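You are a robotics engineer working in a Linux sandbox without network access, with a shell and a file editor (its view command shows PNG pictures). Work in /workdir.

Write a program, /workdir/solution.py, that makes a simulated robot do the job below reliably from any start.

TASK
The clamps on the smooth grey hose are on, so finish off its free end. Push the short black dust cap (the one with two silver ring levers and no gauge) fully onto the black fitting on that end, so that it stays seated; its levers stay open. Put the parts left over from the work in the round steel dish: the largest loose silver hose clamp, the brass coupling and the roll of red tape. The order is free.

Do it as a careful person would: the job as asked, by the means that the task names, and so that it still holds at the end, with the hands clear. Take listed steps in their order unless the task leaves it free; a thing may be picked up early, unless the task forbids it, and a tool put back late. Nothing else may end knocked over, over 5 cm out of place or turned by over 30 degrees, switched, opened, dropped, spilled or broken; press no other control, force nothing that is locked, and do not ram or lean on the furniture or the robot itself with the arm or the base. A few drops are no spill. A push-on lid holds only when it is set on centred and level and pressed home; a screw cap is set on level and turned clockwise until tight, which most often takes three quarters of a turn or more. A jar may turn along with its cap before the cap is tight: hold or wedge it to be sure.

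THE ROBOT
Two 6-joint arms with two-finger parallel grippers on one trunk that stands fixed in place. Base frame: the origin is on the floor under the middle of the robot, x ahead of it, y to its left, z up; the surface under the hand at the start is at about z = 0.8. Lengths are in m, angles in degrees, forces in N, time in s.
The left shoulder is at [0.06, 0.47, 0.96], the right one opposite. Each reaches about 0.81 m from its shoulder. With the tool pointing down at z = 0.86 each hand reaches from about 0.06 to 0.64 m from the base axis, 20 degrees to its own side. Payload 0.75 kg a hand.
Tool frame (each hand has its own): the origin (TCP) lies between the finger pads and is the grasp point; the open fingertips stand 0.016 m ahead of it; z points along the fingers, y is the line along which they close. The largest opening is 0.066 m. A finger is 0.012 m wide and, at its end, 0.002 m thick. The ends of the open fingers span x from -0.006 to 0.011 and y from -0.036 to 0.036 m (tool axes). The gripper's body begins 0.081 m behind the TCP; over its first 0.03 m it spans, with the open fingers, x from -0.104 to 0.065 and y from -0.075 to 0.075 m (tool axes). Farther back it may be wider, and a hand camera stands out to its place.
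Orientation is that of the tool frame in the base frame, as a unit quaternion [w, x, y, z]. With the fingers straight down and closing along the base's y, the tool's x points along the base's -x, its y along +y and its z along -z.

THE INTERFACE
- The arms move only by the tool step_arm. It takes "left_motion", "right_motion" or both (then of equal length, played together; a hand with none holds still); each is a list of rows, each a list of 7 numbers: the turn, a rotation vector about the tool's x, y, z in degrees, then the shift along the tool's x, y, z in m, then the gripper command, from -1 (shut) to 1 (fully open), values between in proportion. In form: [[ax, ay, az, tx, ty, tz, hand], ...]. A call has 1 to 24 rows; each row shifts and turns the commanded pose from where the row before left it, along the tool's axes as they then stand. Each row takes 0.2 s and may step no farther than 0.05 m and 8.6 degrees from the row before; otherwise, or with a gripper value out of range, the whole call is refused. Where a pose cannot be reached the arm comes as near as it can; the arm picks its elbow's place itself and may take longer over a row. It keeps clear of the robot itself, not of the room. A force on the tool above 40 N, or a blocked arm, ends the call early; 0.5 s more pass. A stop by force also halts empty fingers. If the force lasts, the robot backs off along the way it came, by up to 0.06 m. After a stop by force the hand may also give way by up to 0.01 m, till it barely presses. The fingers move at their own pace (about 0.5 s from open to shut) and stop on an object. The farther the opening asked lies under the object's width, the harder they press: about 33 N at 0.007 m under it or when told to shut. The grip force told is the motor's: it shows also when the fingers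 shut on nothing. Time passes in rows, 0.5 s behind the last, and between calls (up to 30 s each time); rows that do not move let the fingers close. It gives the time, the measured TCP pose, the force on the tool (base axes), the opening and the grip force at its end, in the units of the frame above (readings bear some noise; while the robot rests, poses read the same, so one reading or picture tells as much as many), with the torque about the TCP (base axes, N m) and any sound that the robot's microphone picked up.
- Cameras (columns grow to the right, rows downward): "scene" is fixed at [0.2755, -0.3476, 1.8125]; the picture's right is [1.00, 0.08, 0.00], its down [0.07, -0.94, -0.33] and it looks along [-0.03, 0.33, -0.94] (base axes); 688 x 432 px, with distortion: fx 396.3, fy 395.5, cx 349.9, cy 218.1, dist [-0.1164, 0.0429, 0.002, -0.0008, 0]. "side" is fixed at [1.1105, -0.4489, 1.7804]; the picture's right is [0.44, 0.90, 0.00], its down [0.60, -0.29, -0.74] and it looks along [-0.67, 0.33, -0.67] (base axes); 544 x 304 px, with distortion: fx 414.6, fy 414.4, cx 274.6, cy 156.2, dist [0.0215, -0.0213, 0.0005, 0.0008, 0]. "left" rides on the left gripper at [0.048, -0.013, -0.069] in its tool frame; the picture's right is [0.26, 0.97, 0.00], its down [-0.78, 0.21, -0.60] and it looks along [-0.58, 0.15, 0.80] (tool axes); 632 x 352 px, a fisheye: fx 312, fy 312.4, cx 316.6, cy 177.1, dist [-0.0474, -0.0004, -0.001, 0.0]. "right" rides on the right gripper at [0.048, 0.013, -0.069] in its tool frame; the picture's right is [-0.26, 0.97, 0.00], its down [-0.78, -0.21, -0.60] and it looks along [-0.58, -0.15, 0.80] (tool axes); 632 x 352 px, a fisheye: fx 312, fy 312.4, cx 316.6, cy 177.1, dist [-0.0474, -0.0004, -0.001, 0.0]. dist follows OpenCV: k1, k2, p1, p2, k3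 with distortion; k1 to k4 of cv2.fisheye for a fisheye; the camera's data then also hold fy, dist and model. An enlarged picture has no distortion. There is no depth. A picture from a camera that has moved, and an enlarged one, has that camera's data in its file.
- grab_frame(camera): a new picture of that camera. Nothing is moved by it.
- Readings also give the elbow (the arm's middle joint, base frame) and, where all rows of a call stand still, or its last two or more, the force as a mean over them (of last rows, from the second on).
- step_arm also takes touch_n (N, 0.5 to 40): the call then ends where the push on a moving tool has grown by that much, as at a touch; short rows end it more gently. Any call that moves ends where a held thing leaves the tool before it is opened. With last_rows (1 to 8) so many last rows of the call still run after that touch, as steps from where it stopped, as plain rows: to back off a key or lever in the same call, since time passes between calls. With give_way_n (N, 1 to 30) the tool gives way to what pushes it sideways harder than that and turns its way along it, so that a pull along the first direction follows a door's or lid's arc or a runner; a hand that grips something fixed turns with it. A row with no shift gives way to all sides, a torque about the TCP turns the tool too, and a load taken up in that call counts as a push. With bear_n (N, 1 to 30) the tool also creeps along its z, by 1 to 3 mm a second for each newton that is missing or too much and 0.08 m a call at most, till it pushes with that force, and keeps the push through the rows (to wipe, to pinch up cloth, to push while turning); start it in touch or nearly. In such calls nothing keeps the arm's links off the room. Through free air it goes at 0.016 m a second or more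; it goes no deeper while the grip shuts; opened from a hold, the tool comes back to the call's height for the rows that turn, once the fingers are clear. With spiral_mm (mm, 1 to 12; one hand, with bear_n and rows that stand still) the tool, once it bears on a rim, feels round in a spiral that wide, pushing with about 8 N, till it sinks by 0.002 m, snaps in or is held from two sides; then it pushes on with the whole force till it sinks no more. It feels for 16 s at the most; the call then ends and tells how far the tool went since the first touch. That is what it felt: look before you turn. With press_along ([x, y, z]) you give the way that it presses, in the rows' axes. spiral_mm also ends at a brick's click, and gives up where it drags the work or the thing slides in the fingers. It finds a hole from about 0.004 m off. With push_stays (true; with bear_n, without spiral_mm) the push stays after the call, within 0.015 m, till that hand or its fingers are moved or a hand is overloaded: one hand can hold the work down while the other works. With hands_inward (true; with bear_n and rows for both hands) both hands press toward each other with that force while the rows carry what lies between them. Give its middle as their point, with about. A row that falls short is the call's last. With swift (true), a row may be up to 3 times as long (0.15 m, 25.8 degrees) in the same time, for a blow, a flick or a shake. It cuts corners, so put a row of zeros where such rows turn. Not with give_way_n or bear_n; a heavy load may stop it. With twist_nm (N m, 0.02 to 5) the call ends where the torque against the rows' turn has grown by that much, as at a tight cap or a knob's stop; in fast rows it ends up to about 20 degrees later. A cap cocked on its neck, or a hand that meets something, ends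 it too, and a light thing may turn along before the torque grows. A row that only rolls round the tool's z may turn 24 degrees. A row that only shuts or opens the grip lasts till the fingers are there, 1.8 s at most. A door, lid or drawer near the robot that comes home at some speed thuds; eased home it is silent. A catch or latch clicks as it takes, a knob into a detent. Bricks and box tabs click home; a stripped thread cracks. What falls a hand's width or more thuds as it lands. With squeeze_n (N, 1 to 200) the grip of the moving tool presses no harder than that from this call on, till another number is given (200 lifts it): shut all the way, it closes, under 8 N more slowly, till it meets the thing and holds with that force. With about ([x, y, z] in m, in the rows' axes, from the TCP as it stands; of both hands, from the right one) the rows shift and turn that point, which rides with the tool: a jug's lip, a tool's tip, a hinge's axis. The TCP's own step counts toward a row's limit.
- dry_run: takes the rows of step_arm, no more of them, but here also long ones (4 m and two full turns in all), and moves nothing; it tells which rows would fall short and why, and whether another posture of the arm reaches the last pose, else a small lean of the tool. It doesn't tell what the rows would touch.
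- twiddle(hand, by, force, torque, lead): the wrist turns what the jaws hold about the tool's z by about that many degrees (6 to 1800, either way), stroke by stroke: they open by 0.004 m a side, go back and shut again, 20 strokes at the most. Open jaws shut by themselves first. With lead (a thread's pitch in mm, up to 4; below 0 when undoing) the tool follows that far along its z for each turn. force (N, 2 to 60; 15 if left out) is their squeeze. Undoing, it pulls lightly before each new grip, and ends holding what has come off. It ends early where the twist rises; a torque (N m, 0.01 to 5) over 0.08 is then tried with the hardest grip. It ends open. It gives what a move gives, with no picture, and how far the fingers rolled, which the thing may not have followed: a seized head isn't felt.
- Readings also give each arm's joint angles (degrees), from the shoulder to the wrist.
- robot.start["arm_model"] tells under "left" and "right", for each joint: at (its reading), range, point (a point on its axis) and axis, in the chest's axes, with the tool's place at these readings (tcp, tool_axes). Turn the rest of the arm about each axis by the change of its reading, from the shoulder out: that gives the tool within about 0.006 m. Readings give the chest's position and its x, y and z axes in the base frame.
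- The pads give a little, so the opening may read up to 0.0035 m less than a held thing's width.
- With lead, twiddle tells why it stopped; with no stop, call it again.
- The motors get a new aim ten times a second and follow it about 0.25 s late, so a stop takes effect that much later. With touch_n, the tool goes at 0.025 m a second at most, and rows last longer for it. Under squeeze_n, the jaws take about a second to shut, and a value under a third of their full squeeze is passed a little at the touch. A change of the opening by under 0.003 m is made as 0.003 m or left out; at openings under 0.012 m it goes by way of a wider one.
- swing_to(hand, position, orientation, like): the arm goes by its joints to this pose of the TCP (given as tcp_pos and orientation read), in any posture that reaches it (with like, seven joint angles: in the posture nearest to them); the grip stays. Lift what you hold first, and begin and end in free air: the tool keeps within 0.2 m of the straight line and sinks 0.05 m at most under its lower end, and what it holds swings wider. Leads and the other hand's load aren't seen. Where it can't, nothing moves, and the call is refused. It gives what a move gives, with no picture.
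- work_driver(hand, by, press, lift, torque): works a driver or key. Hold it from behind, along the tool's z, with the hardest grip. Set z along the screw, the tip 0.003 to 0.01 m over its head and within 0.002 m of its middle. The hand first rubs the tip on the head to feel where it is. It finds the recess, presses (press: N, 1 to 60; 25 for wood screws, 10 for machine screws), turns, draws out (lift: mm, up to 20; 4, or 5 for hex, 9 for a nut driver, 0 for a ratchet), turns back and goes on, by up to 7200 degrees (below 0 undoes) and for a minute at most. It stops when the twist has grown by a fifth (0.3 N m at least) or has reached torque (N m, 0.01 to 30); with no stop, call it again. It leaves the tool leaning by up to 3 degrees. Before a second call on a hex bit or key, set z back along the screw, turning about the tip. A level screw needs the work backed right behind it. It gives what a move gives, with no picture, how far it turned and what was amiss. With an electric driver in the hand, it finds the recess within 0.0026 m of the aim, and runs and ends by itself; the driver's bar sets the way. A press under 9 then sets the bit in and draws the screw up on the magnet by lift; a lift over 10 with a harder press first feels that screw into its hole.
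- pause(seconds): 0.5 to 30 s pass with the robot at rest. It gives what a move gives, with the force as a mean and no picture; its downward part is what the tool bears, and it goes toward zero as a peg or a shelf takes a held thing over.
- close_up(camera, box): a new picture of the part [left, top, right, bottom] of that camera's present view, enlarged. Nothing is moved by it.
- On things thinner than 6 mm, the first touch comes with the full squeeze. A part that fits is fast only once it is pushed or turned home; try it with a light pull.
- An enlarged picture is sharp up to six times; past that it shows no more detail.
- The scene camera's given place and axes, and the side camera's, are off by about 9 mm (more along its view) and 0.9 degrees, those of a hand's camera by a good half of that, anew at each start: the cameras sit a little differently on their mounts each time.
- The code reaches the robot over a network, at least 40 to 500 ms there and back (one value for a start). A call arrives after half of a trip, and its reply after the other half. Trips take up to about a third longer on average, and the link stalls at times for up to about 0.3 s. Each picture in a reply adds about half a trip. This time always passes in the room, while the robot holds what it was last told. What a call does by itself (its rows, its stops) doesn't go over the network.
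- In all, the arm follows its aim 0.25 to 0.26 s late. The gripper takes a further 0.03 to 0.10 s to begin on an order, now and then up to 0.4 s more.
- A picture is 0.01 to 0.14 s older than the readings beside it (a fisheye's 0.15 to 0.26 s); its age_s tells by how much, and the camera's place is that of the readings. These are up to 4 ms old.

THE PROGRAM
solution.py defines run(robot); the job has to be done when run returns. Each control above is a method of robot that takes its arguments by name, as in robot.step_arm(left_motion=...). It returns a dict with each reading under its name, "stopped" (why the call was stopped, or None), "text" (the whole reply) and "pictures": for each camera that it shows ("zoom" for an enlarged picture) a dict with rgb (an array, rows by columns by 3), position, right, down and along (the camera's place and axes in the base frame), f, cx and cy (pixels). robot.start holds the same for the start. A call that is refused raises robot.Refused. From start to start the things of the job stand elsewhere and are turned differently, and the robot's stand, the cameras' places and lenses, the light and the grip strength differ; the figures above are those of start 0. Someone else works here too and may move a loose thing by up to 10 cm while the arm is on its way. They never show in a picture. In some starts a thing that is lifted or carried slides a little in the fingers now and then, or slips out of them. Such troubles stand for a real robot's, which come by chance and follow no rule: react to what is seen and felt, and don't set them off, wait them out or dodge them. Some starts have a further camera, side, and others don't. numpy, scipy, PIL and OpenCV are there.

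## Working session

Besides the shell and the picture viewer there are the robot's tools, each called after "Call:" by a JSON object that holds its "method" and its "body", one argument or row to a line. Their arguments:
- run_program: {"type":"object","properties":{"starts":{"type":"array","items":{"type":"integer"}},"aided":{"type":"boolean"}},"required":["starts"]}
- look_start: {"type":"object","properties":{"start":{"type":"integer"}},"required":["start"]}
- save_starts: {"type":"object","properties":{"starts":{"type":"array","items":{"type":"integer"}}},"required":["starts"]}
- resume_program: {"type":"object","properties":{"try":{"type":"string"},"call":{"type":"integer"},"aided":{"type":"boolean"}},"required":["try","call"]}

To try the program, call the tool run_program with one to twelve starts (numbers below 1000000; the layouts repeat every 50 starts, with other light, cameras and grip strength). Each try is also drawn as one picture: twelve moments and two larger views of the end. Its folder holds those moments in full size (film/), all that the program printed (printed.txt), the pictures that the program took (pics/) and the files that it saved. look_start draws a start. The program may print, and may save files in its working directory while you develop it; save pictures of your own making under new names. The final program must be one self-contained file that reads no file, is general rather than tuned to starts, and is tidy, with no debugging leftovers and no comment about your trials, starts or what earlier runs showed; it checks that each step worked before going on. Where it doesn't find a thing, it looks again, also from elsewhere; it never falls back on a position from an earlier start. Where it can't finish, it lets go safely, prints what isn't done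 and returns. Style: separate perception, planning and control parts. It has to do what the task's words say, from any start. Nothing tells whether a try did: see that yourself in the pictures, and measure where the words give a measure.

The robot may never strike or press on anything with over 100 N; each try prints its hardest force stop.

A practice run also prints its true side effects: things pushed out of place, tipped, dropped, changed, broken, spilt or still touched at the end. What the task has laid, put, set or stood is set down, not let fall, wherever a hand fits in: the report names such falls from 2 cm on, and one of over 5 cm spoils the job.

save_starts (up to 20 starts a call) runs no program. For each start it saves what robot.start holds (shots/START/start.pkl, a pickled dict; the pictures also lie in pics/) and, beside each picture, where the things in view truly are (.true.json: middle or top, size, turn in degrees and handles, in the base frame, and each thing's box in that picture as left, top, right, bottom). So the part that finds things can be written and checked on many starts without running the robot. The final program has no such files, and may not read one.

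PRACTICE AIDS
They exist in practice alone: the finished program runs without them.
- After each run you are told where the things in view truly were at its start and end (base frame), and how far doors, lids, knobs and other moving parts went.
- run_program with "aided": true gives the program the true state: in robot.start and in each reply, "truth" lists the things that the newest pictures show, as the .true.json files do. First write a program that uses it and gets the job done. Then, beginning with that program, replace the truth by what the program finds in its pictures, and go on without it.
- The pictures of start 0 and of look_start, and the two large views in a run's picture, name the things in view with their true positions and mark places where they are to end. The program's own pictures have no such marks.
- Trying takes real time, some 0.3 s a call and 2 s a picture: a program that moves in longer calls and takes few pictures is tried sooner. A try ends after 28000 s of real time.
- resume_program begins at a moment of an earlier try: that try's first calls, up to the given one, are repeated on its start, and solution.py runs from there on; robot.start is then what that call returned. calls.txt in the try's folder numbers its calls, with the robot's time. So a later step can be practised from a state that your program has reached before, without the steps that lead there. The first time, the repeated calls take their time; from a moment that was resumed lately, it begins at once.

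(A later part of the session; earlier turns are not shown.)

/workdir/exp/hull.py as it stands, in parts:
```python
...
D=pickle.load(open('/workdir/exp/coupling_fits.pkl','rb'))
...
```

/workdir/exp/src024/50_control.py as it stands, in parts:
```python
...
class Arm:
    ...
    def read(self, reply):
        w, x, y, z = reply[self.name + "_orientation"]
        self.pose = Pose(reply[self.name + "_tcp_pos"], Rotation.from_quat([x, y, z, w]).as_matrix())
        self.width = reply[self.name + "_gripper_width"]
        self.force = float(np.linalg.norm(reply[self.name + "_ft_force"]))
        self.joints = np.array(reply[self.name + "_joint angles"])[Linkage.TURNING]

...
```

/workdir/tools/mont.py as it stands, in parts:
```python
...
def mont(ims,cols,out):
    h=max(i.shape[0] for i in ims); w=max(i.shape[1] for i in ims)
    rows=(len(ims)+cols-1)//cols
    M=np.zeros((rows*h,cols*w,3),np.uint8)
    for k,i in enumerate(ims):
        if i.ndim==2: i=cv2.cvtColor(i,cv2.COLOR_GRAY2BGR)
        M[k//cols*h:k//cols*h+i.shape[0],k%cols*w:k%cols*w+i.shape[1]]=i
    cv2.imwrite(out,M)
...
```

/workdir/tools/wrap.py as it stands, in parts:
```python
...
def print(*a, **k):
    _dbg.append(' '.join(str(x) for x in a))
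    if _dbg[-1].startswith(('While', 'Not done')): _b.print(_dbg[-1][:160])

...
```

```bash
cd /workdir && cat src/70_capping.py exp/rock2.py exp/hull.py exp/hull2.py exp/hull3.py tools/wrap.py tools/build.sh
```

```text
# ---------------------------------------------------------------------------
# Control: pushing the cap onto the hose's fitting
# ---------------------------------------------------------------------------

class Capper:
    """The right hand lifts the hose's end and watches; the left pushes the cap onto it."""

    APPROACH_GAPS = mm(28, 21, 15, 10, 6, 3)
    ENTRY_GAPS = mm(-1, -5, -11, -16, -21)
    FORCE_STEPS = (6, 5, 4, 3, 3, 3, 3, 4, 5, 5)
    FORCE_LIMIT = 36
    HOSE_SLIP = (2.5, 2, 2.5, 8, 10, 6)

    def __init__(self, rig, sight, handler):
        self.rig, self.sight, self.handler = rig, sight, handler
        self.left, self.right = rig.left, rig.right
        self.link = Pose()
        self.slack = {}
        self.seen_on = False

    def snapped(self):
        """Whether the cap was heard to snap home, and not to pop off since."""
        return [sound for sound in self.rig.sounds if sound in ("snap", "pop")][-1:] == ["snap"]

    def done(self):
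        return self.seen_on and self.snapped()

    def hand_over(self):
        """Takes the cap up with the right hand and passes it, closed end first, to the left."""
        rig, sight, left, right = self.rig, self.sight, self.left, self.right
        self.handler.fetch(right, CAP, HANDOVER_GRIP)
        goal = MEETING @ right.load.held.inv()
        rig.travel({right: goal.turned(turn(MEETING.R[:, 0], np.degrees(np.arcsin(goal.R[2, 1]))), MEETING.p)})
        sight.refit_load(right, (3, 2, 3, 4, 8, 4))
        cap = right.carried()
        upright, flat = laying_flat(left, end_on(cap))
        rig.set_opening(left, FULL_OPENING)
        rig.travel({left: upright})
        rig.move(left, flat, backed(end_on(cap), 0.09))
        for back, spread, tilt in ((0.045, 10, 5), (0.015, 4, 3), (0.0, 3, 2)):
            cap = sight.fit_held(left, right, cap, (spread,) * 3 + (tilt,) * 3)
            rig.lead(left, backed(end_on(cap), back))
        rig.set_opening(left, 0)
        if not HANDOVER_GRIP.widths[0] < left.width < HANDOVER_GRIP.widths[1]:
            raise Mishap("the left hand missed the cap")
        left.load = Load(CAP, left.pose.inv() @ cap, left.width, right.load.trail)
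        self.handler.let_go(right, 0.022)
        rig.move(right, backed(right.pose, 0.10), pace=0.015)
        rig.move(left, backed(left.aim, 0.12))
        sight.refit_load(left, (2, 2, 2, 3, 5, 3))

    def take_hose(self):
        self.handler.inspect(self.right, FITTING)
        hand = self.sight.places[FITTING] @ HOSE_HOLD
        self.rig.set_opening(self.right, HOSE_GRIP.opening)
        self.rig.travel({self.right: within_reach(self.right, hand.shifted(mm(-60, 40, 110)))})
        self.rig.move(self.right, within_reach(self.right, hand.shifted(mm(-10, 15, 60))))
        self.handler.close_on(self.right, FITTING, HOSE_GRIP, HOSE_HOLD)
        self.sight.refit_load(self.right, self.HOSE_SLIP)

    def draw_hose(self):
        right = self.right
        for goal in plan_draw(self.left, right.pose, right.carried()):
            right.load.trail.append(goal)
            self.rig.lead(right, goal, 0.005)
            self.sight.refit_load(right, self.HOSE_SLIP)

    def measure(self, spread=3, refit=False):
        """The plug's and the cap's poses as the right hand's camera has them, and the cap's mouth from the tip."""
        left, right = self.left, self.right
        cap = self.sight.fit_held(right, left, self.link @ left.carried(), (spread,) * 3 + (1 + spread / 2.5,) * 3,
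                                  [(FITTING, right.carried())])
        self.link = cap @ left.carried().inv()
        if refit:
            self.sight.refit_load(right, (1, 1, 1, 2, 2, 2), [(CAP, cap)])
        return right.carried(), cap, right.carried().inv()(cap.p)

    def advance(self, gap, plug, cap, mouth):
        """Moves the cap on to this gap, steering it onto the plug's axis while it is still off the plug."""
        steering = 0.9 * (mouth[0] > -0.003)
        shift = plug.R @ ((gap, 0, 0) - mouth * (1, steering, steering))
        goal, back = self.left.aim, self.link.R.T
        if gap >= 0.015:
            goal = goal.turned(back @ turn_onto(cap.R[:, 0], -plug.R[:, 0]) @ back.T, self.left.carried().p)
        self.rig.follow({self.left: eased(self.left.aim, goal.shifted(back @ shift))})

    def insert(self):
        """Brings the cap over the plug in one run forward, as the joints stick where they turn back."""
        left, plug = self.left, self.right.carried()
        self.rig.move(left, self.link.inv() @ facing(plug, 0.075) @ left.load.held.inv())
        self.rig.lead(left, self.link.inv() @ facing(plug, 0.042) @ left.load.held.inv(), 0.004, 2)
        plug, cap, mouth = self.measure(10)
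        for step, gap in enumerate(self.APPROACH_GAPS):
            self.advance(gap, plug, cap, mouth)
            plug, cap, mouth = self.measure(refit=step == 2)
        for _ in range(3):
            if np.hypot(*mouth[1:]) > 0.0012 and mouth[0] > 0.001:
                self.advance(mouth[0] - 0.0007, plug, cap, mouth)
                plug, cap, mouth = self.measure()
        for gap in self.ENTRY_GAPS:
            if mouth[0] > -0.014:
                self.slack = {arm: arm.strain() for arm in (left, self.right)}
            self.advance(gap, plug, cap, mouth)
            plug, cap, mouth = self.measure(refit=gap in self.ENTRY_GAPS[1::2])
            if mouth[0] > gap + 0.008:
                break
        return mouth[0] < -0.014

    def bear(self, forces):
        """Strains both arms' joints so that cap and plug bear on each other along their axis."""
        paths = {}
        for arm, middle, share in ((self.left, (-0.85, 0.1), (1, 1, 1, 0.5, 0.5, 0.5)),
                                   (self.right, (-1.4, -0.3), (1, 0.4, 0.7, 1, 1, 1))):
            part, strain = arm.carried(), self.slack[arm] * (1, 0, 0, 1, 0.3, 1)
            strain[1:3] = middle
            strain += arm.linkage.strain_for(arm.joints, forces[arm] * part.R[:, 0], part.p - arm.pose.p) * share
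            paths[arm] = eased(arm.aim, arm.linkage.strained(arm.joints, arm.pose, strain))
        self.rig.play(paths)

    def press_home(self):
        """Bears harder until the cap snaps home; an arm near its force limit mostly just holds, by its friction."""
        forces = {self.left: 8.0, self.right: 8.0}
        self.bear(forces)
        for step in self.FORCE_STEPS:
            if not self.snapped():
                forces = {arm: force + np.clip(self.FORCE_LIMIT - arm.force, 0.5, step) for arm, force in forces.items()}
                self.bear(forces)
        self.bear(dict.fromkeys(forces, 0.0))
        return self.snapped()

    def part_hands(self):
        """Takes the plug straight back from the left hand, which would sag if it moved first, and then that hand."""
        left, right = self.left, self.right
        if right.has(FITTING):
            self.rig.move(right, right.aim.shifted(-0.04 * right.carried().R[:, 0] + 0.012 * UP), pace=0.008)
        self.rig.move(left, backed(left.aim, 0.02).shifted(0.02 * UP), backed(left.aim, 0.12), pace=0.02)

    def lay_hose_back(self):
        right = self.right
        rest, *trail = right.load.trail
        for goal in reversed(trail[:2]):
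            self.rig.lead(right, goal, 0.005, 2)
        self.rig.lead(right, rest.shifted(0.001 * UP), 0.003, 4)
        self.handler.let_go(right, 0.022)
        self.leave_hose()

    def leave_hose(self):
        clear = backed(self.right.aim, 0.065)
        self.rig.move(self.right, within_reach(self.right, clear), pace=0.015)
        self.rig.move(self.right, within_reach(self.right, clear.shifted(mm(-80, 30, 50))))

    def stand_left_up(self):
        """Brings the left hand back to pointing down."""
        if lean(self.left.pose) > 45:
            upright, flat = laying_flat(self.left, self.left.pose)
            self.rig.move(self.left, flat, upright)

    def put_cap_down(self):
        """Lays the cap from the left hand on the bench, mouth first and as flat as the hand can go."""
        left = self.left
        self.stand_left_up()
        spot = (left.load.trail[0].p + mm(0, 40, 0)) * (1, 1, 0) + (BENCH + 0.062) * UP
        self.handler.lower(left, hand_pose(spot, homeward(left, spot) - 90, 0, -45))
        self.handler.leave(left, FULL_OPENING)

    def withdraw(self):
        """Gets the hands away from each other and from the hose, which is laid back; the left may keep the cap."""
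        left, right = self.left, self.right
        if left.has(CAP) and self.snapped():
            self.handler.let_go(left, FULL_OPENING)
        if not left.load and lean(left.pose) > 45:
            self.rig.set_opening(left, FULL_OPENING)
        if lean(left.pose) > 45 and apart(left.pose.p, right.pose.p) < 0.16:
            self.part_hands()
        if right.has(FITTING):
            self.lay_hose_back()
        elif FITTING in self.sight.places and apart(right.pose.p, self.sight.places[FITTING].p) < 0.09:
            self.leave_hose()
        if not left.load:
            self.stand_left_up()

    def fit_cap(self):
        """Pushes the cap home on the hose's fitting."""
        left, right = self.left, self.right
        places = self.sight.places
        if self.snapped() and (CAP not in places or FITTING not in places or apart(places[CAP].p, places[FITTING].p) < 0.06):
            self.seen_on = True
            return
        self.rig.sounds.clear()
        if not left.has(CAP):
            self.hand_over()
        self.take_hose()
        self.draw_hose()
        for _ in range(4):
            if self.insert() and self.press_home():
                break
            self.part_hands()
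            self.rig.lead(right, right.load.trail[-1], 0.005)
            self.sight.refit_load(right, self.HOSE_SLIP)
        else:
            raise Mishap("the cap did not go home")
        seat = right.carried().inv() @ self.link @ left.carried()
        self.handler.let_go(left, FULL_OPENING)
        self.part_hands()
        cap = self.sight.fit(right, CAP, right.carried() @ seat, (3, 3, 3, 3, 3, 3), others=[(FITTING, right.carried())])
        if right.carried().inv()(cap.p)[0] > 0.005 - SEAT_DEPTH or not self.snapped():
            raise Mishap("the cap did not stay on")
        self.seen_on = True
        self.withdraw()


class Done(BaseException):
    pass

def _rock(self):
    left = self.left
    aim = left.aim
    cap = aim @ left.load.held
    level = unit(np.cross(UP, cap.R[:, 0]))
    for way in (0, 180, 90, 270):
        goal = aim.turned(turn(turn(cap.R[:, 0], way) @ level, 4), cap(mm(-9, 0, 0)))
        stopped = self.rig.play({left: eased(aim, goal) + eased(goal, aim)[:-1]})
        print('ROCK', way, self.snapped(), _st(left), self.right.force, left.force)
        if stopped or self.snapped():
            break
_old_press = Capper.press_home
def _press(self):
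    rec = self.rig.robot
    if len(rec.log) < len(rec.old):
        return _old_press(self)
    forces = {self.left: 8.0, self.right: 8.0}
    self.bear(forces)
    for step in self.FORCE_STEPS:
        if not self.snapped():
            forces = {arm: force + np.clip(self.FORCE_LIMIT - 2 - arm.force, 0.0, step) for arm, force in forces.items()}
            self.bear(forces)
        if not self.snapped() and max(forces.values()) > 16:
            _rock(self)
    _b.print('snapped', self.snapped(), list(forces.values()))
    self.bear(dict.fromkeys(forces, 0.0))
    raise Done()
Capper.press_home = _press
_run0 = run
def run(robot):
    try: _run0(robot)
    except Done: pass
import sys,pickle,time
exec(''.join(open('/workdir/src/'+f).read() for f in ('10_geometry.py','20_fit.py','30_models.py','35_survey.py','38_kinds.py')))
from scipy.optimize import least_squares
sys.path.insert(0,'/workdir/tools')
from mont import mont
D=pickle.load(open('/workdir/exp/coupling_fits.pkl','rb'))
def mkview(d):
    v=View.__new__(View); v.rgb=d['rgb']; v.height,v.width=v.rgb.shape[:2]; v.pose=Pose(*d['pose']); v.f=d['f']; v.c=d['c']; v.model=None; v.dist=None; return v
def golden_hull(view):
    gold = colour_planes(view.rgb, view.rgb.max(2) > 0)["gold"] > 0.9
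    gold = cv2.morphologyEx(gold.astype(np.uint8), cv2.MORPH_OPEN, round_kernel(3))
    patches = cv2.findContours(cv2.morphologyEx(gold, cv2.MORPH_CLOSE, round_kernel(9)), cv2.RETR_EXTERNAL, cv2.CHAIN_APPROX_SIMPLE)[0]
    return (cv2.convexHull(max(patches, key=cv2.contourArea))[:,0].astype(float) if patches else None), gold
if __name__=='__main__':
    ims=[]
    for d in D[::2]:
        v=mkview(d); h,g=golden_hull(v); im=v.rgb[...,::-1].copy()
        cs=cv2.findContours(g,cv2.RETR_LIST,cv2.CHAIN_APPROX_SIMPLE)[0]; cv2.drawContours(im,cs,-1,(255,0,0),2)
        if h is not None: cv2.polylines(im,[h.astype(np.int32)],True,(0,255,0),3)
        ims.append(cv2.resize(im,(236,236),interpolation=cv2.INTER_AREA))
    mont(ims,8,'/workdir/v/a.png'); print(v.rgb.shape)
exec(open('/workdir/exp/hull.py').read().split("if __name__")[0])
WAYS=np.array([heading(a)[:2] for a in range(0,360,10)])
def corners(L=25.5,R=15.6,c=1.5,r=13.2):
    pts=[(s*(L-c),R*np.cos(a),13.5+R*np.sin(a)) for s in (1,-1) for a in np.radians(np.arange(0,360,60))]
    pts+=[(s*L,r*np.cos(a),13.5+r*np.sin(a)) for s in (1,-1) for a in np.radians(np.arange(0,360,30))]
    return np.array(pts)*MM
def fit_hull(pts,view,hull,guess,scales,others):
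    extent=(hull@WAYS.T).max(0); mmpx=view.f[0]/np.linalg.norm(guess.p-view.pose.p)*MM
    def misses(v): return ((view.project((guess@Pose.from_vector(v*scales))(pts))@WAYS.T).max(0)-extent)/mmpx
    v=np.zeros(6)
    for noise in (6,2,0.7):
        P=(guess@Pose.from_vector(v*scales))(pts); px=view.project(P); ok=view.shows(px)
        for part,where in others:
            inward=(where@part.pose).inv(); ok&=~part.hides(inward(P),inward(view.pose.p))
        use=ok[(px@WAYS.T).argmax(0)]
        v=least_squares(lambda v:np.r_[np.arcsinh(misses(v)[use]/noise)*0.6,v],v).x
    m=misses(v)[use]
    return guess@Pose.from_vector(v*scales), float(np.sum(np.exp(-(m/1.5)**2))/max(len(m),18)), m
def evalall(pts,show=False,sel=None):
    res=[];ims=[]
    for i,d in enumerate(D):
        if sel is not None and i not in sel: continue
        v=mkview(d)
        if 'hull' not in d: d['hull']=golden_hull(v)[0]
        if d['hull'] is None: continue
        g=Pose(*d['guess']); oth=[(p,Pose(*d['hand'])) for p in fingers_model(d['w'])]
        pose,score,m=fit_hull(pts,v,d['hull'],g,d['spreads'],oth); res.append((i,score,np.sqrt(np.mean(m**2)) if len(m) else 9))
        if show:
            print(i,d['run'][2:],d['n'],'sp%.0f'%(d['spreads'][0]*1000),'%.2f rms%.1f'%res[-1][1:],np.round(pose.p,4),'yaw%.0f p%.0f'%(bearing(pose.R[:,0]),np.degrees(np.arcsin(pose.R[2,0]))),'| old %.2f'%d['old'][2],np.round((d['old'][0]-pose.p)*1000))
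    return res
if __name__=='__main__':
    bench=[i for i,d in enumerate(D) if d['guess'][0][2]<0.811 and d['spreads'][0]>0.0075 and d['spreads'][0]<0.0085]
    t=time.time()
    for L,R,c,r in [(25.5,15.6,1.5,13.2),(25,15.6,1.5,13.2),(26,15.6,1.5,13.2),(26.5,15.6,1.5,13.2),(27,15.6,1.5,13.2),(26,15.2,1.5,13.2),(26,15.6,1.5,12.5),(26,15.6,1.0,13.2),(26,15.6,2.2,13.2)]:
        res=evalall(corners(L,R,c,r),sel=bench); print(L,R,c,r,len(res),np.round(np.mean(res,0)[1:],3))
    print(time.time()-t)
exec(open('/workdir/exp/hull2.py').read().rsplit('if __name__',1)[0])
from scipy.optimize import minimize
def corners(L=26,R=15.6,c=1.5,r=13.2,ph=0,ph2=None):
    pts=[(s*(L-c),R*np.cos(a),13.5+R*np.sin(a)) for s in (1,-1) for a in np.radians(np.arange(0,360,60)+ph)]
    pts+=[(s*L,r*np.cos(a),13.5+r*np.sin(a)) for s in (1,-1) for a in np.radians(np.arange(0,360,30))]
    return np.array(pts)*MM
bench=[i for i,d in enumerate(D) if d['guess'][0][2]<0.811 and d['spreads'][0]<0.0085 and i not in (40,41,56,57)][::2]
if __name__=='__main__':
  for ph in (0,30):
    f=lambda x: np.mean(evalall(corners(26,x[0],x[1],x[2],ph),sel=bench),0)[2]
    r=minimize(f,[15,2,13.2],method='Nelder-Mead',options=dict(maxfev=70,initial_simplex=[[15,2,13.2],[15.6,2,13.2],[15,3,13.2],[15,2,13.9]]))
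    print(ph,r.x,r.fun)


import pickle as _pickle
import builtins as _b
_dbg = []
def print(*a, **k):
    _dbg.append(' '.join(str(x) for x in a))
    if _dbg[-1].startswith(('While', 'Not done')): _b.print(_dbg[-1][:160])

class _Rec:
    def __init__(s, robot):
        s._r = robot; s.start = robot.start; s.Refused = robot.Refused; s.n = 0; s.old = []
        if _REPLAY:
            s.old = _load(*_REPLAY); s.start = s.old[0][2]
        s.log = [('start', {}, _slim(s.start))]
    def __getattr__(s, name):
        def f(**k):
            if len(s.log) < len(s.old):
                n0, k0, r = s.old[len(s.log)]
                assert n0 == name and (name != 'step_arm' or all(np.allclose(k0[m], k[m], atol=1e-6) for m in k if 'motion' in m)), ('replay differs', len(s.log), n0, name)
            else:
                r = getattr(s._r, name)(**k)
            s.log.append((name, k, _slim(r)))
            if r.get('stopped') or 'out of reach' in r['text'] or 'sound' in r['text'] or 'heard' in r['text']:
                print('   [%d] %s' % (len(s.log) - 1, name), (r.get('stopped') or '')[:90], [l[:150] for l in r['text'].split('\n') if not l.startswith(('left_', 'right_', 'chest', 'clock', 'left joints', 'right joints', 'stop'))])
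            return r
        return f
def _slim(r):
    r = dict(r)
    r['pictures'] = {c: {k: v for k, v in p.items() if k != 'rgb'} for c, p in r.get('pictures', {}).items()}
    return r
_run = run
def run(robot):
    np.set_printoptions(precision=4, suppress=True, linewidth=170)
    rec = _Rec(robot)
    try:
        _run(rec)
    except Exception:
        import traceback; _dbg.append(traceback.format_exc()); _b.print(traceback.format_exc()[-600:])
    finally:
        open('dbg.txt', 'w').write('\n'.join(_dbg) + '\n')
        _pickle.dump(rec.log, open('log.pkl', 'wb'))
_shots = [0]
def note(view, items, guess=None, pose=None, score=0, tag=''):
    im = (255 * (view.rgb[..., ::-1] / 255.) ** 0.6).astype(np.uint8).copy()
    for j, (parts, where, others) in enumerate(items):
        o = Outline(parts, where, view, others)
        for p in view.project(where(o.points))[::2]:
            cv2.circle(im, (int(round(p[0])), int(round(p[1]))), 1, [(0, 255, 0), (255, 100, 255), (255, 255, 0)][j % 3], -1)
    _shots[0] += 1
    cv2.putText(im, '%d %s %.2f' % (_shots[0], tag, score), (4, 22), 0, 0.7, (0, 255, 255), 2)
    cv2.imwrite('fit%03d.jpg' % _shots[0], im)
    if guess is not None:
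        d = (guess.inv() @ pose).vector()
        print('  fit%d %s score %.2f moved' % (_shots[0], tag, score), np.round(d[:3] * 1000, 1), np.round(np.degrees(d[3:]), 1), 'at', np.round(pose.p, 3), 'yaw %.1f pitch %.1f' % (bearing(pose.R[:, 0]), np.degrees(np.arcsin(pose.R[2, 0]))))

def _load(run, count):
    import glob, os
    run = glob.glob('/workdir/runs/%s*' % run)[0]
    L = _pickle.load(open(run + '/log.pkl', 'rb'))
    fs = sorted(f for f in glob.glob(run + '/pics/*.png') if not os.path.basename(f).startswith('000_'))
    calls = [r for n, k, r in L[1:] if r['pictures']]
    rgb = lambda f: cv2.imread(f)[..., ::-1].copy()
    for c, p in L[0][2]['pictures'].items(): p['rgb'] = rgb(run + '/pics/000_%s.png' % c)
    keep = {id(r) for n, k, r in L[:count + 1]}
    for f, r in zip(fs[len(fs) - len(calls):], calls):
        if id(r) in keep:
            for p in r['pictures'].values(): p['rgb'] = rgb(f)
    return L[:count + 1]


def _f(x):
    if isinstance(x, Pose): return '(%s y%.0f p%.0f)' % (' '.join('%.3f' % v for v in x.p), bearing(x.R[:, 0]), np.degrees(np.arcsin(np.clip(x.R[2, 0], -1, 1))))
    if isinstance(x, Arm): return x.name[0].upper()
    if isinstance(x, Kind): return x.name.split()[-1]
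    if isinstance(x, (list, tuple)): return '[' + ' '.join(_f(v) for v in x) + ']'
    if isinstance(x, float): return '%.3f' % x
    if isinstance(x, np.ndarray): return str(np.round(x * 1000, 1))
    return str(x)[:12] if isinstance(x, (int, str, bool, np.bool_)) or x is None else type(x).__name__
def _st(a): return '%s p%s off%s w%.1f q%s s%.3f' % (a.name[0].upper(), np.round(a.pose.p, 3), np.round((a.aim.p - a.pose.p) * 1000), a.width * 1000, np.round(a.joints), stretch(a, a.pose))
def _hook(cls, name, after=None, before=True):
    old = getattr(cls, name)
    def new(self, *a, **k):
        rig = getattr(self, 'rig', self); n = len(rig.robot.log) - 1
        if before: print('[%d] %s %s' % (n, name, ' '.join(_f(x) for x in a)))
        try: r = old(self, *a, **k)
        except Mishap as e:
            if not getattr(e, 'told', 0): e.told = 1; print('   MISHAP in', name, str(e)[:150])
            raise
        if after: print('     [%d] %s: %s' % (len(rig.robot.log) - 1, name, after(self, r, *a, **k)))
        return r
    setattr(cls, name, new)
_solve = Fitter.solve
def _solve2(self, *a, **k):
    pose, score = _solve(self, *a, **k)
    note(self.image.view, [(self.parts, pose, self.others)], self.guess, pose, score); return pose, score
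Fitter.solve = _solve2
_find = TopView.find
_scores = []
def _find2(self, pattern, allowed):
    pose, score = _find(self, pattern, allowed); _scores.append('%s %.2f' % ([k.name.split()[-1] for k in KINDS if k.looks is pattern][0], score)); return pose, score
TopView.find = _find2
def _sc():
    best = {}
    for s in _scores: n, v = s.split(); best[n] = max(best.get(n, -9), float(v))
    _scores.clear(); return str(best).replace("'", '')
if 'Sight' in globals():
    _hook(Sight, 'search', lambda s, r, *a: _sc() + ' ' + ' '.join(_f(k) + _f(p) for k, p in s.places.items()), False)
    _hook(Sight, 'spot', lambda s, r, arm, kind: _sc() + _f(s.places[kind]), False)
    for _n in ('look_round', 'inspect', 'stow', 'put_back'): _hook(Handler, _n)
    _hook(Handler, 'close_on', lambda s, r, arm, kind, grip, hold: _st(arm) + ' lean %.0f twist %.0f err %s' % (lean(arm.pose), twist(arm, arm.pose), _f((arm.load.held @ hold).p)), False)
    _hook(Handler, 'let_go', lambda s, r, arm, w: _st(arm), False)
    _hook(Handler, 'lower', lambda s, r, arm, goal: str(r) + _f(goal) + _f(arm.pose.p - goal.p), False)
    _hook(Handler, 'look_in_dish', lambda s, r, kinds: ' '.join(_f(k) + _f(p) for k, p in s.contents.items()), False)
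    for _n in ('hand_over', 'insert', 'part_hands', 'lay_hose_back', 'put_cap_down'): _hook(Capper, _n)
    _hook(Capper, 'draw_hose', lambda s, r: _st(s.right) + _f(s.right.carried()) + ' held' + _f(s.right.load.held.p))
    _hook(Capper, 'measure', lambda s, r, *a, **k: 'mouth %s axis %s %s' % (_f(r[2]), np.round(np.degrees((r[0].inv() @ r[1]).R[1:, 0]), 1), _st(s.left)), False)
    _hook(Capper, 'bear', lambda s, r, f: 'f=%d/%d L%s R%s %s' % (*f.values(), *(np.round([l for l in s.rig.robot.log if 'clock' in l[2]][-1][2][h + '_ft_force']) for h in ('left', 'right')), _st(s.right)), False)
#!/bin/bash
# [REPLAY="'013',113"] build.sh main.py [clean]
cd /workdir
cat src/[0-8]*.py $1 > solution.py
[ -z "$2" ] && { cat tools/wrap.py; echo "_REPLAY = (${REPLAY})"; } >> solution.py
python3 -m py_compile solution.py && wc -l solution.py
```

```bash
cd /workdir && ls; ls shots | tr '\n' ' '; ls shots/3 shots/3/pics; cat /tmp/pl.py; cat tools/sum.py; python3 -c "
import json;d=json.load(open('shots/3/pics/000_scene.true.json'));print(json.dumps(d)[:2500])"
```

```text
__pycache__
exp
pics
runs
shots
solution.py
src
start0
tools
v
0 1 10 11 12 13 14 15 16 17 18 19 2 20 21 22 23 24 25 26 27 28 29 3 30 31 32 33 34 35 36 37 38 39 4 5 6 7 8 9 shots/3:
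pics
start.pkl

shots/3/pics:
000_left.json
000_left.png
000_left.true.json
000_right.json
000_right.png
000_right.true.json
000_scene.json
000_scene.png
000_scene.true.json
000_side.json
000_side.png
000_side.true.json
exec(open('/workdir/tools/dev.py').read())
import time,types
N={'insulating tape':TAPE,'brass coupling':COUPLING,'wide hose clamp':CLAMP,'steel parts dish':DISH,'dust cap':CAP,'cam adapter':FITTING}
def true_places(T):
    out={}
    for n,k in N.items():
        if n not in T: continue
        t=T[n]; c=np.array(t['centre']); c[2]=0.8; yaw=t['yaw']
        if k is CAP: yaw+=90; c+=0.024*heading(yaw)
        if k is FITTING: yaw-=90; c+=0.033*heading(yaw)
        if k is CLAMP: c-=0.0045*heading(yaw)
        out[k]=frame(c,heading(yaw))@k.rest
    return out
if __name__=='__main__':
  for s in range(40):
    st=start(s); L,R=Arm('left',st),Arm('right',st); P=true_places(truth(s)); out=''; t0=time.time(); cont={}
    ob=lambda k: np.concatenate([q.cylinders(p) for q,p in P.items() if q is not k]); bench=ob(FITTING)
    for k in LEFTOVERS:
        if k not in P or DISH not in P: out+=' | ?'; continue
        h=plan_holds(L,GRIPS[k],P[k],ob(k)); out+=' | '+k.name[:4]
        if not h:
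            g=plan_relay(R,L,k,P[k],GRIPS[k],bench,ob(k))
            if g is None: out+=' NORELAY'; continue
            P[k]=g[1]; out+=' relay%s l%.0f s%.3f'%(np.round(g[1].p[:2],2),lean(g[1]@g[0]),stretch(R,g[1]@g[0])); h=plan_holds(L,GRIPS[k],P[k],ob(k))
        h=h[0]; H=P[k]@h; out+=' l%.0f c%.0f'%(lean(H),min(99,1000*clearance(H(hand_points(GRIPS[k].opening)),ob(k))))
        del P[k]; C=np.concatenate([np.zeros((0,4))]+[o.cylinders(p) for o,p in cont.items()])
        g=plan_drop(L,Load(k,h.inv(),GRIPS[k].widths.mean(),[]),P[DISH],C,SLOTS[k]); q=(g@h.inv()).shifted(-P[DISH].p); cont[k]=q; out+=' g%.0f'%(min(99,1000*footprint_gap(k.cylinders(q),C)))
    print(s,out,'%.0fs'%(time.time()-t0))
import sys,glob,re
for run in sorted(glob.glob('/workdir/runs/%s*'%sys.argv[1])):
    L=open(run+'/dbg.txt').read().split('\n'); print('==',run.split('/')[-1])
    print('  fits',' '.join('%s'%l.split()[2][1:] for l in L if l.startswith('  fit')))
    print('  ',' | '.join(re.sub(r'.*close_on: (.).* (w[\d.]+) .*lean (\d+).*',r'\1 \2 l\3',l) for l in L if 'close_on:' in l))
    m=[re.search(r'mouth \[(.*?)\]',l).group(1).split() for l in L if 'measure:' in l]; print('   mouth',' '.join('%.0f(%.1f)'%(float(a),(float(b)**2+float(c)**2)**.5) for a,b,c in m))
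    print('   bear',' '.join(re.search(r'f=([\d/]+)',l).group(1) for l in L if 'bear:' in l))
    d=[l for l in L if 'look_in_dish' in l]; print('  ',d[-1].strip()[:200] if d else '')
    for l in L:
        if 'MISHAP' in l or 'step_arm' in l and l.startswith('   [') or 'lower: False' in l or 'Error' in l or l.startswith('Not done'): print(l[:190])
{"time_s": 0.0, "things": [{"name": "wide hose clamp", "centre": [0.402, 0.062, 0.805], "size": [0.05, 0.044, 0.011], "yaw": -176.0, "tilt": 0, "foot_top_z": [0.8, 0.811], "box": [374, 319, 396, 344]}, {"name": "steel parts dish", "centre": [0.322, 0.229, 0.821], "size": [0.15, 0.146, 0.042], "yaw": 62.0, "tilt": 0, "foot_top_z": [0.8, 0.842], "box": [441, 270, 516, 345]}, {"name": "cam adapter", "centre": [0.478, -0.331, 0.817], "size": [0.039, 0.036, 0.066], "yaw": -132.0, "tilt": 87, "foot_top_z": [0.795, 0.839], "box": [164, 317, 200, 349]}, {"name": "brass coupling", "centre": [0.301, 0.01, 0.814], "size": [0.052, 0.031, 0.027], "yaw": -174.0, "tilt": 0, "foot_top_z": [0.8, 0.827], "box": [361, 262, 376, 290]}, {"name": "insulating tape", "centre": [0.258, -0.105, 0.809], "size": [0.062, 0.062, 0.019], "yaw": -96.0, "tilt": 0, "foot_top_z": [0.8, 0.819], "box": [301, 229, 332, 261]}, {"name": "wide clamp screw", "centre": [0.382, 0.048, 0.805], "moves": "turns", "axis": [-0.07, 1.0, 0.0], "pivot": [0.383, 0.045, 0.805], "now": -0.0, "shut_open": [0.0, 720.0]}, {"name": "dust cap first cam lever", "centre": [0.341, -0.036, 0.818], "handles": [[0.331, -0.024, 0.818]], "moves": "turns", "axis": [0.0, 0.0, 1.0], "pivot": [0.356, -0.049, 0.818], "now": 125.0, "shut_open": [0.0, 125.0], "box": [333, 278, 353, 302]}, {"name": "dust cap", "centre": [0.369, -0.07, 0.818], "size": [0.037, 0.037, 0.048], "yaw": 90.0, "tilt": 90, "foot_top_z":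 [0.8, 0.837], "box": [309, 288, 337, 314]}, {"name": "dust cap second cam lever", "centre": [0.341, -0.104, 0.818], "handles": [[0.331, -0.116, 0.818]], "moves": "turns", "axis": [0.0, 0.0, -1.0], "pivot": [0.356, -0.09, 0.818], "now": 125.0, "shut_open": [0.0, 125.0], "box": [301, 271, 314, 298]}, {"name": "gauge coupler first cam lever", "centre": [0.509, 0.191, 0.818], "handles": [[0.507, 0.206, 0.818]], "moves": "turns", "axis": [0.0, 0.0, 1.0], "pivot": [0.515, 0.17, 0.818], "now": 0.0, "shut_open": [0.0, 125.0], "box": [435, 390, 457, 401]}, {"name": "nut driver", "centre": [0.528, -0.028, 0.816], "size": [0.224, 0.032, 0.032], "yaw": 94.0, "tilt": 0, "foot_top_z": [0.8, 0.832], "box": [270, 377, 387, 402]}, {"name": "test valve lever", "centre": [0.516, 0.265, 0.845], "handles": [[0.501, 0.264, 0.845]], "moves": "turns", "axis": [0.0, 0.0, -1.0], "pivot": [0.531, 0.266, 0.838], "now": 0.0, "shut_open": [0.0, 90.0], "box": [477, 395, 488, 424]}, {"name": "gauge coupler", "centre": [0.532, 0.24, 0.827], "size": [0.041,
```

```bash
cd /workdir && cat > /tmp/v1.py <<'E'
exec(open('/workdir/exp/hull.py').read().split("if __name__")[0])
ims=[cv2.resize(D[i]['rgb'][...,::-1],(400,400),interpolation=cv2.INTER_AREA) for i in (0,2,10,20,30,45)]
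mont(ims,3,'/workdir/v/a.png')
E
python3 /tmp/v1.py
```

```text
(no output)
```

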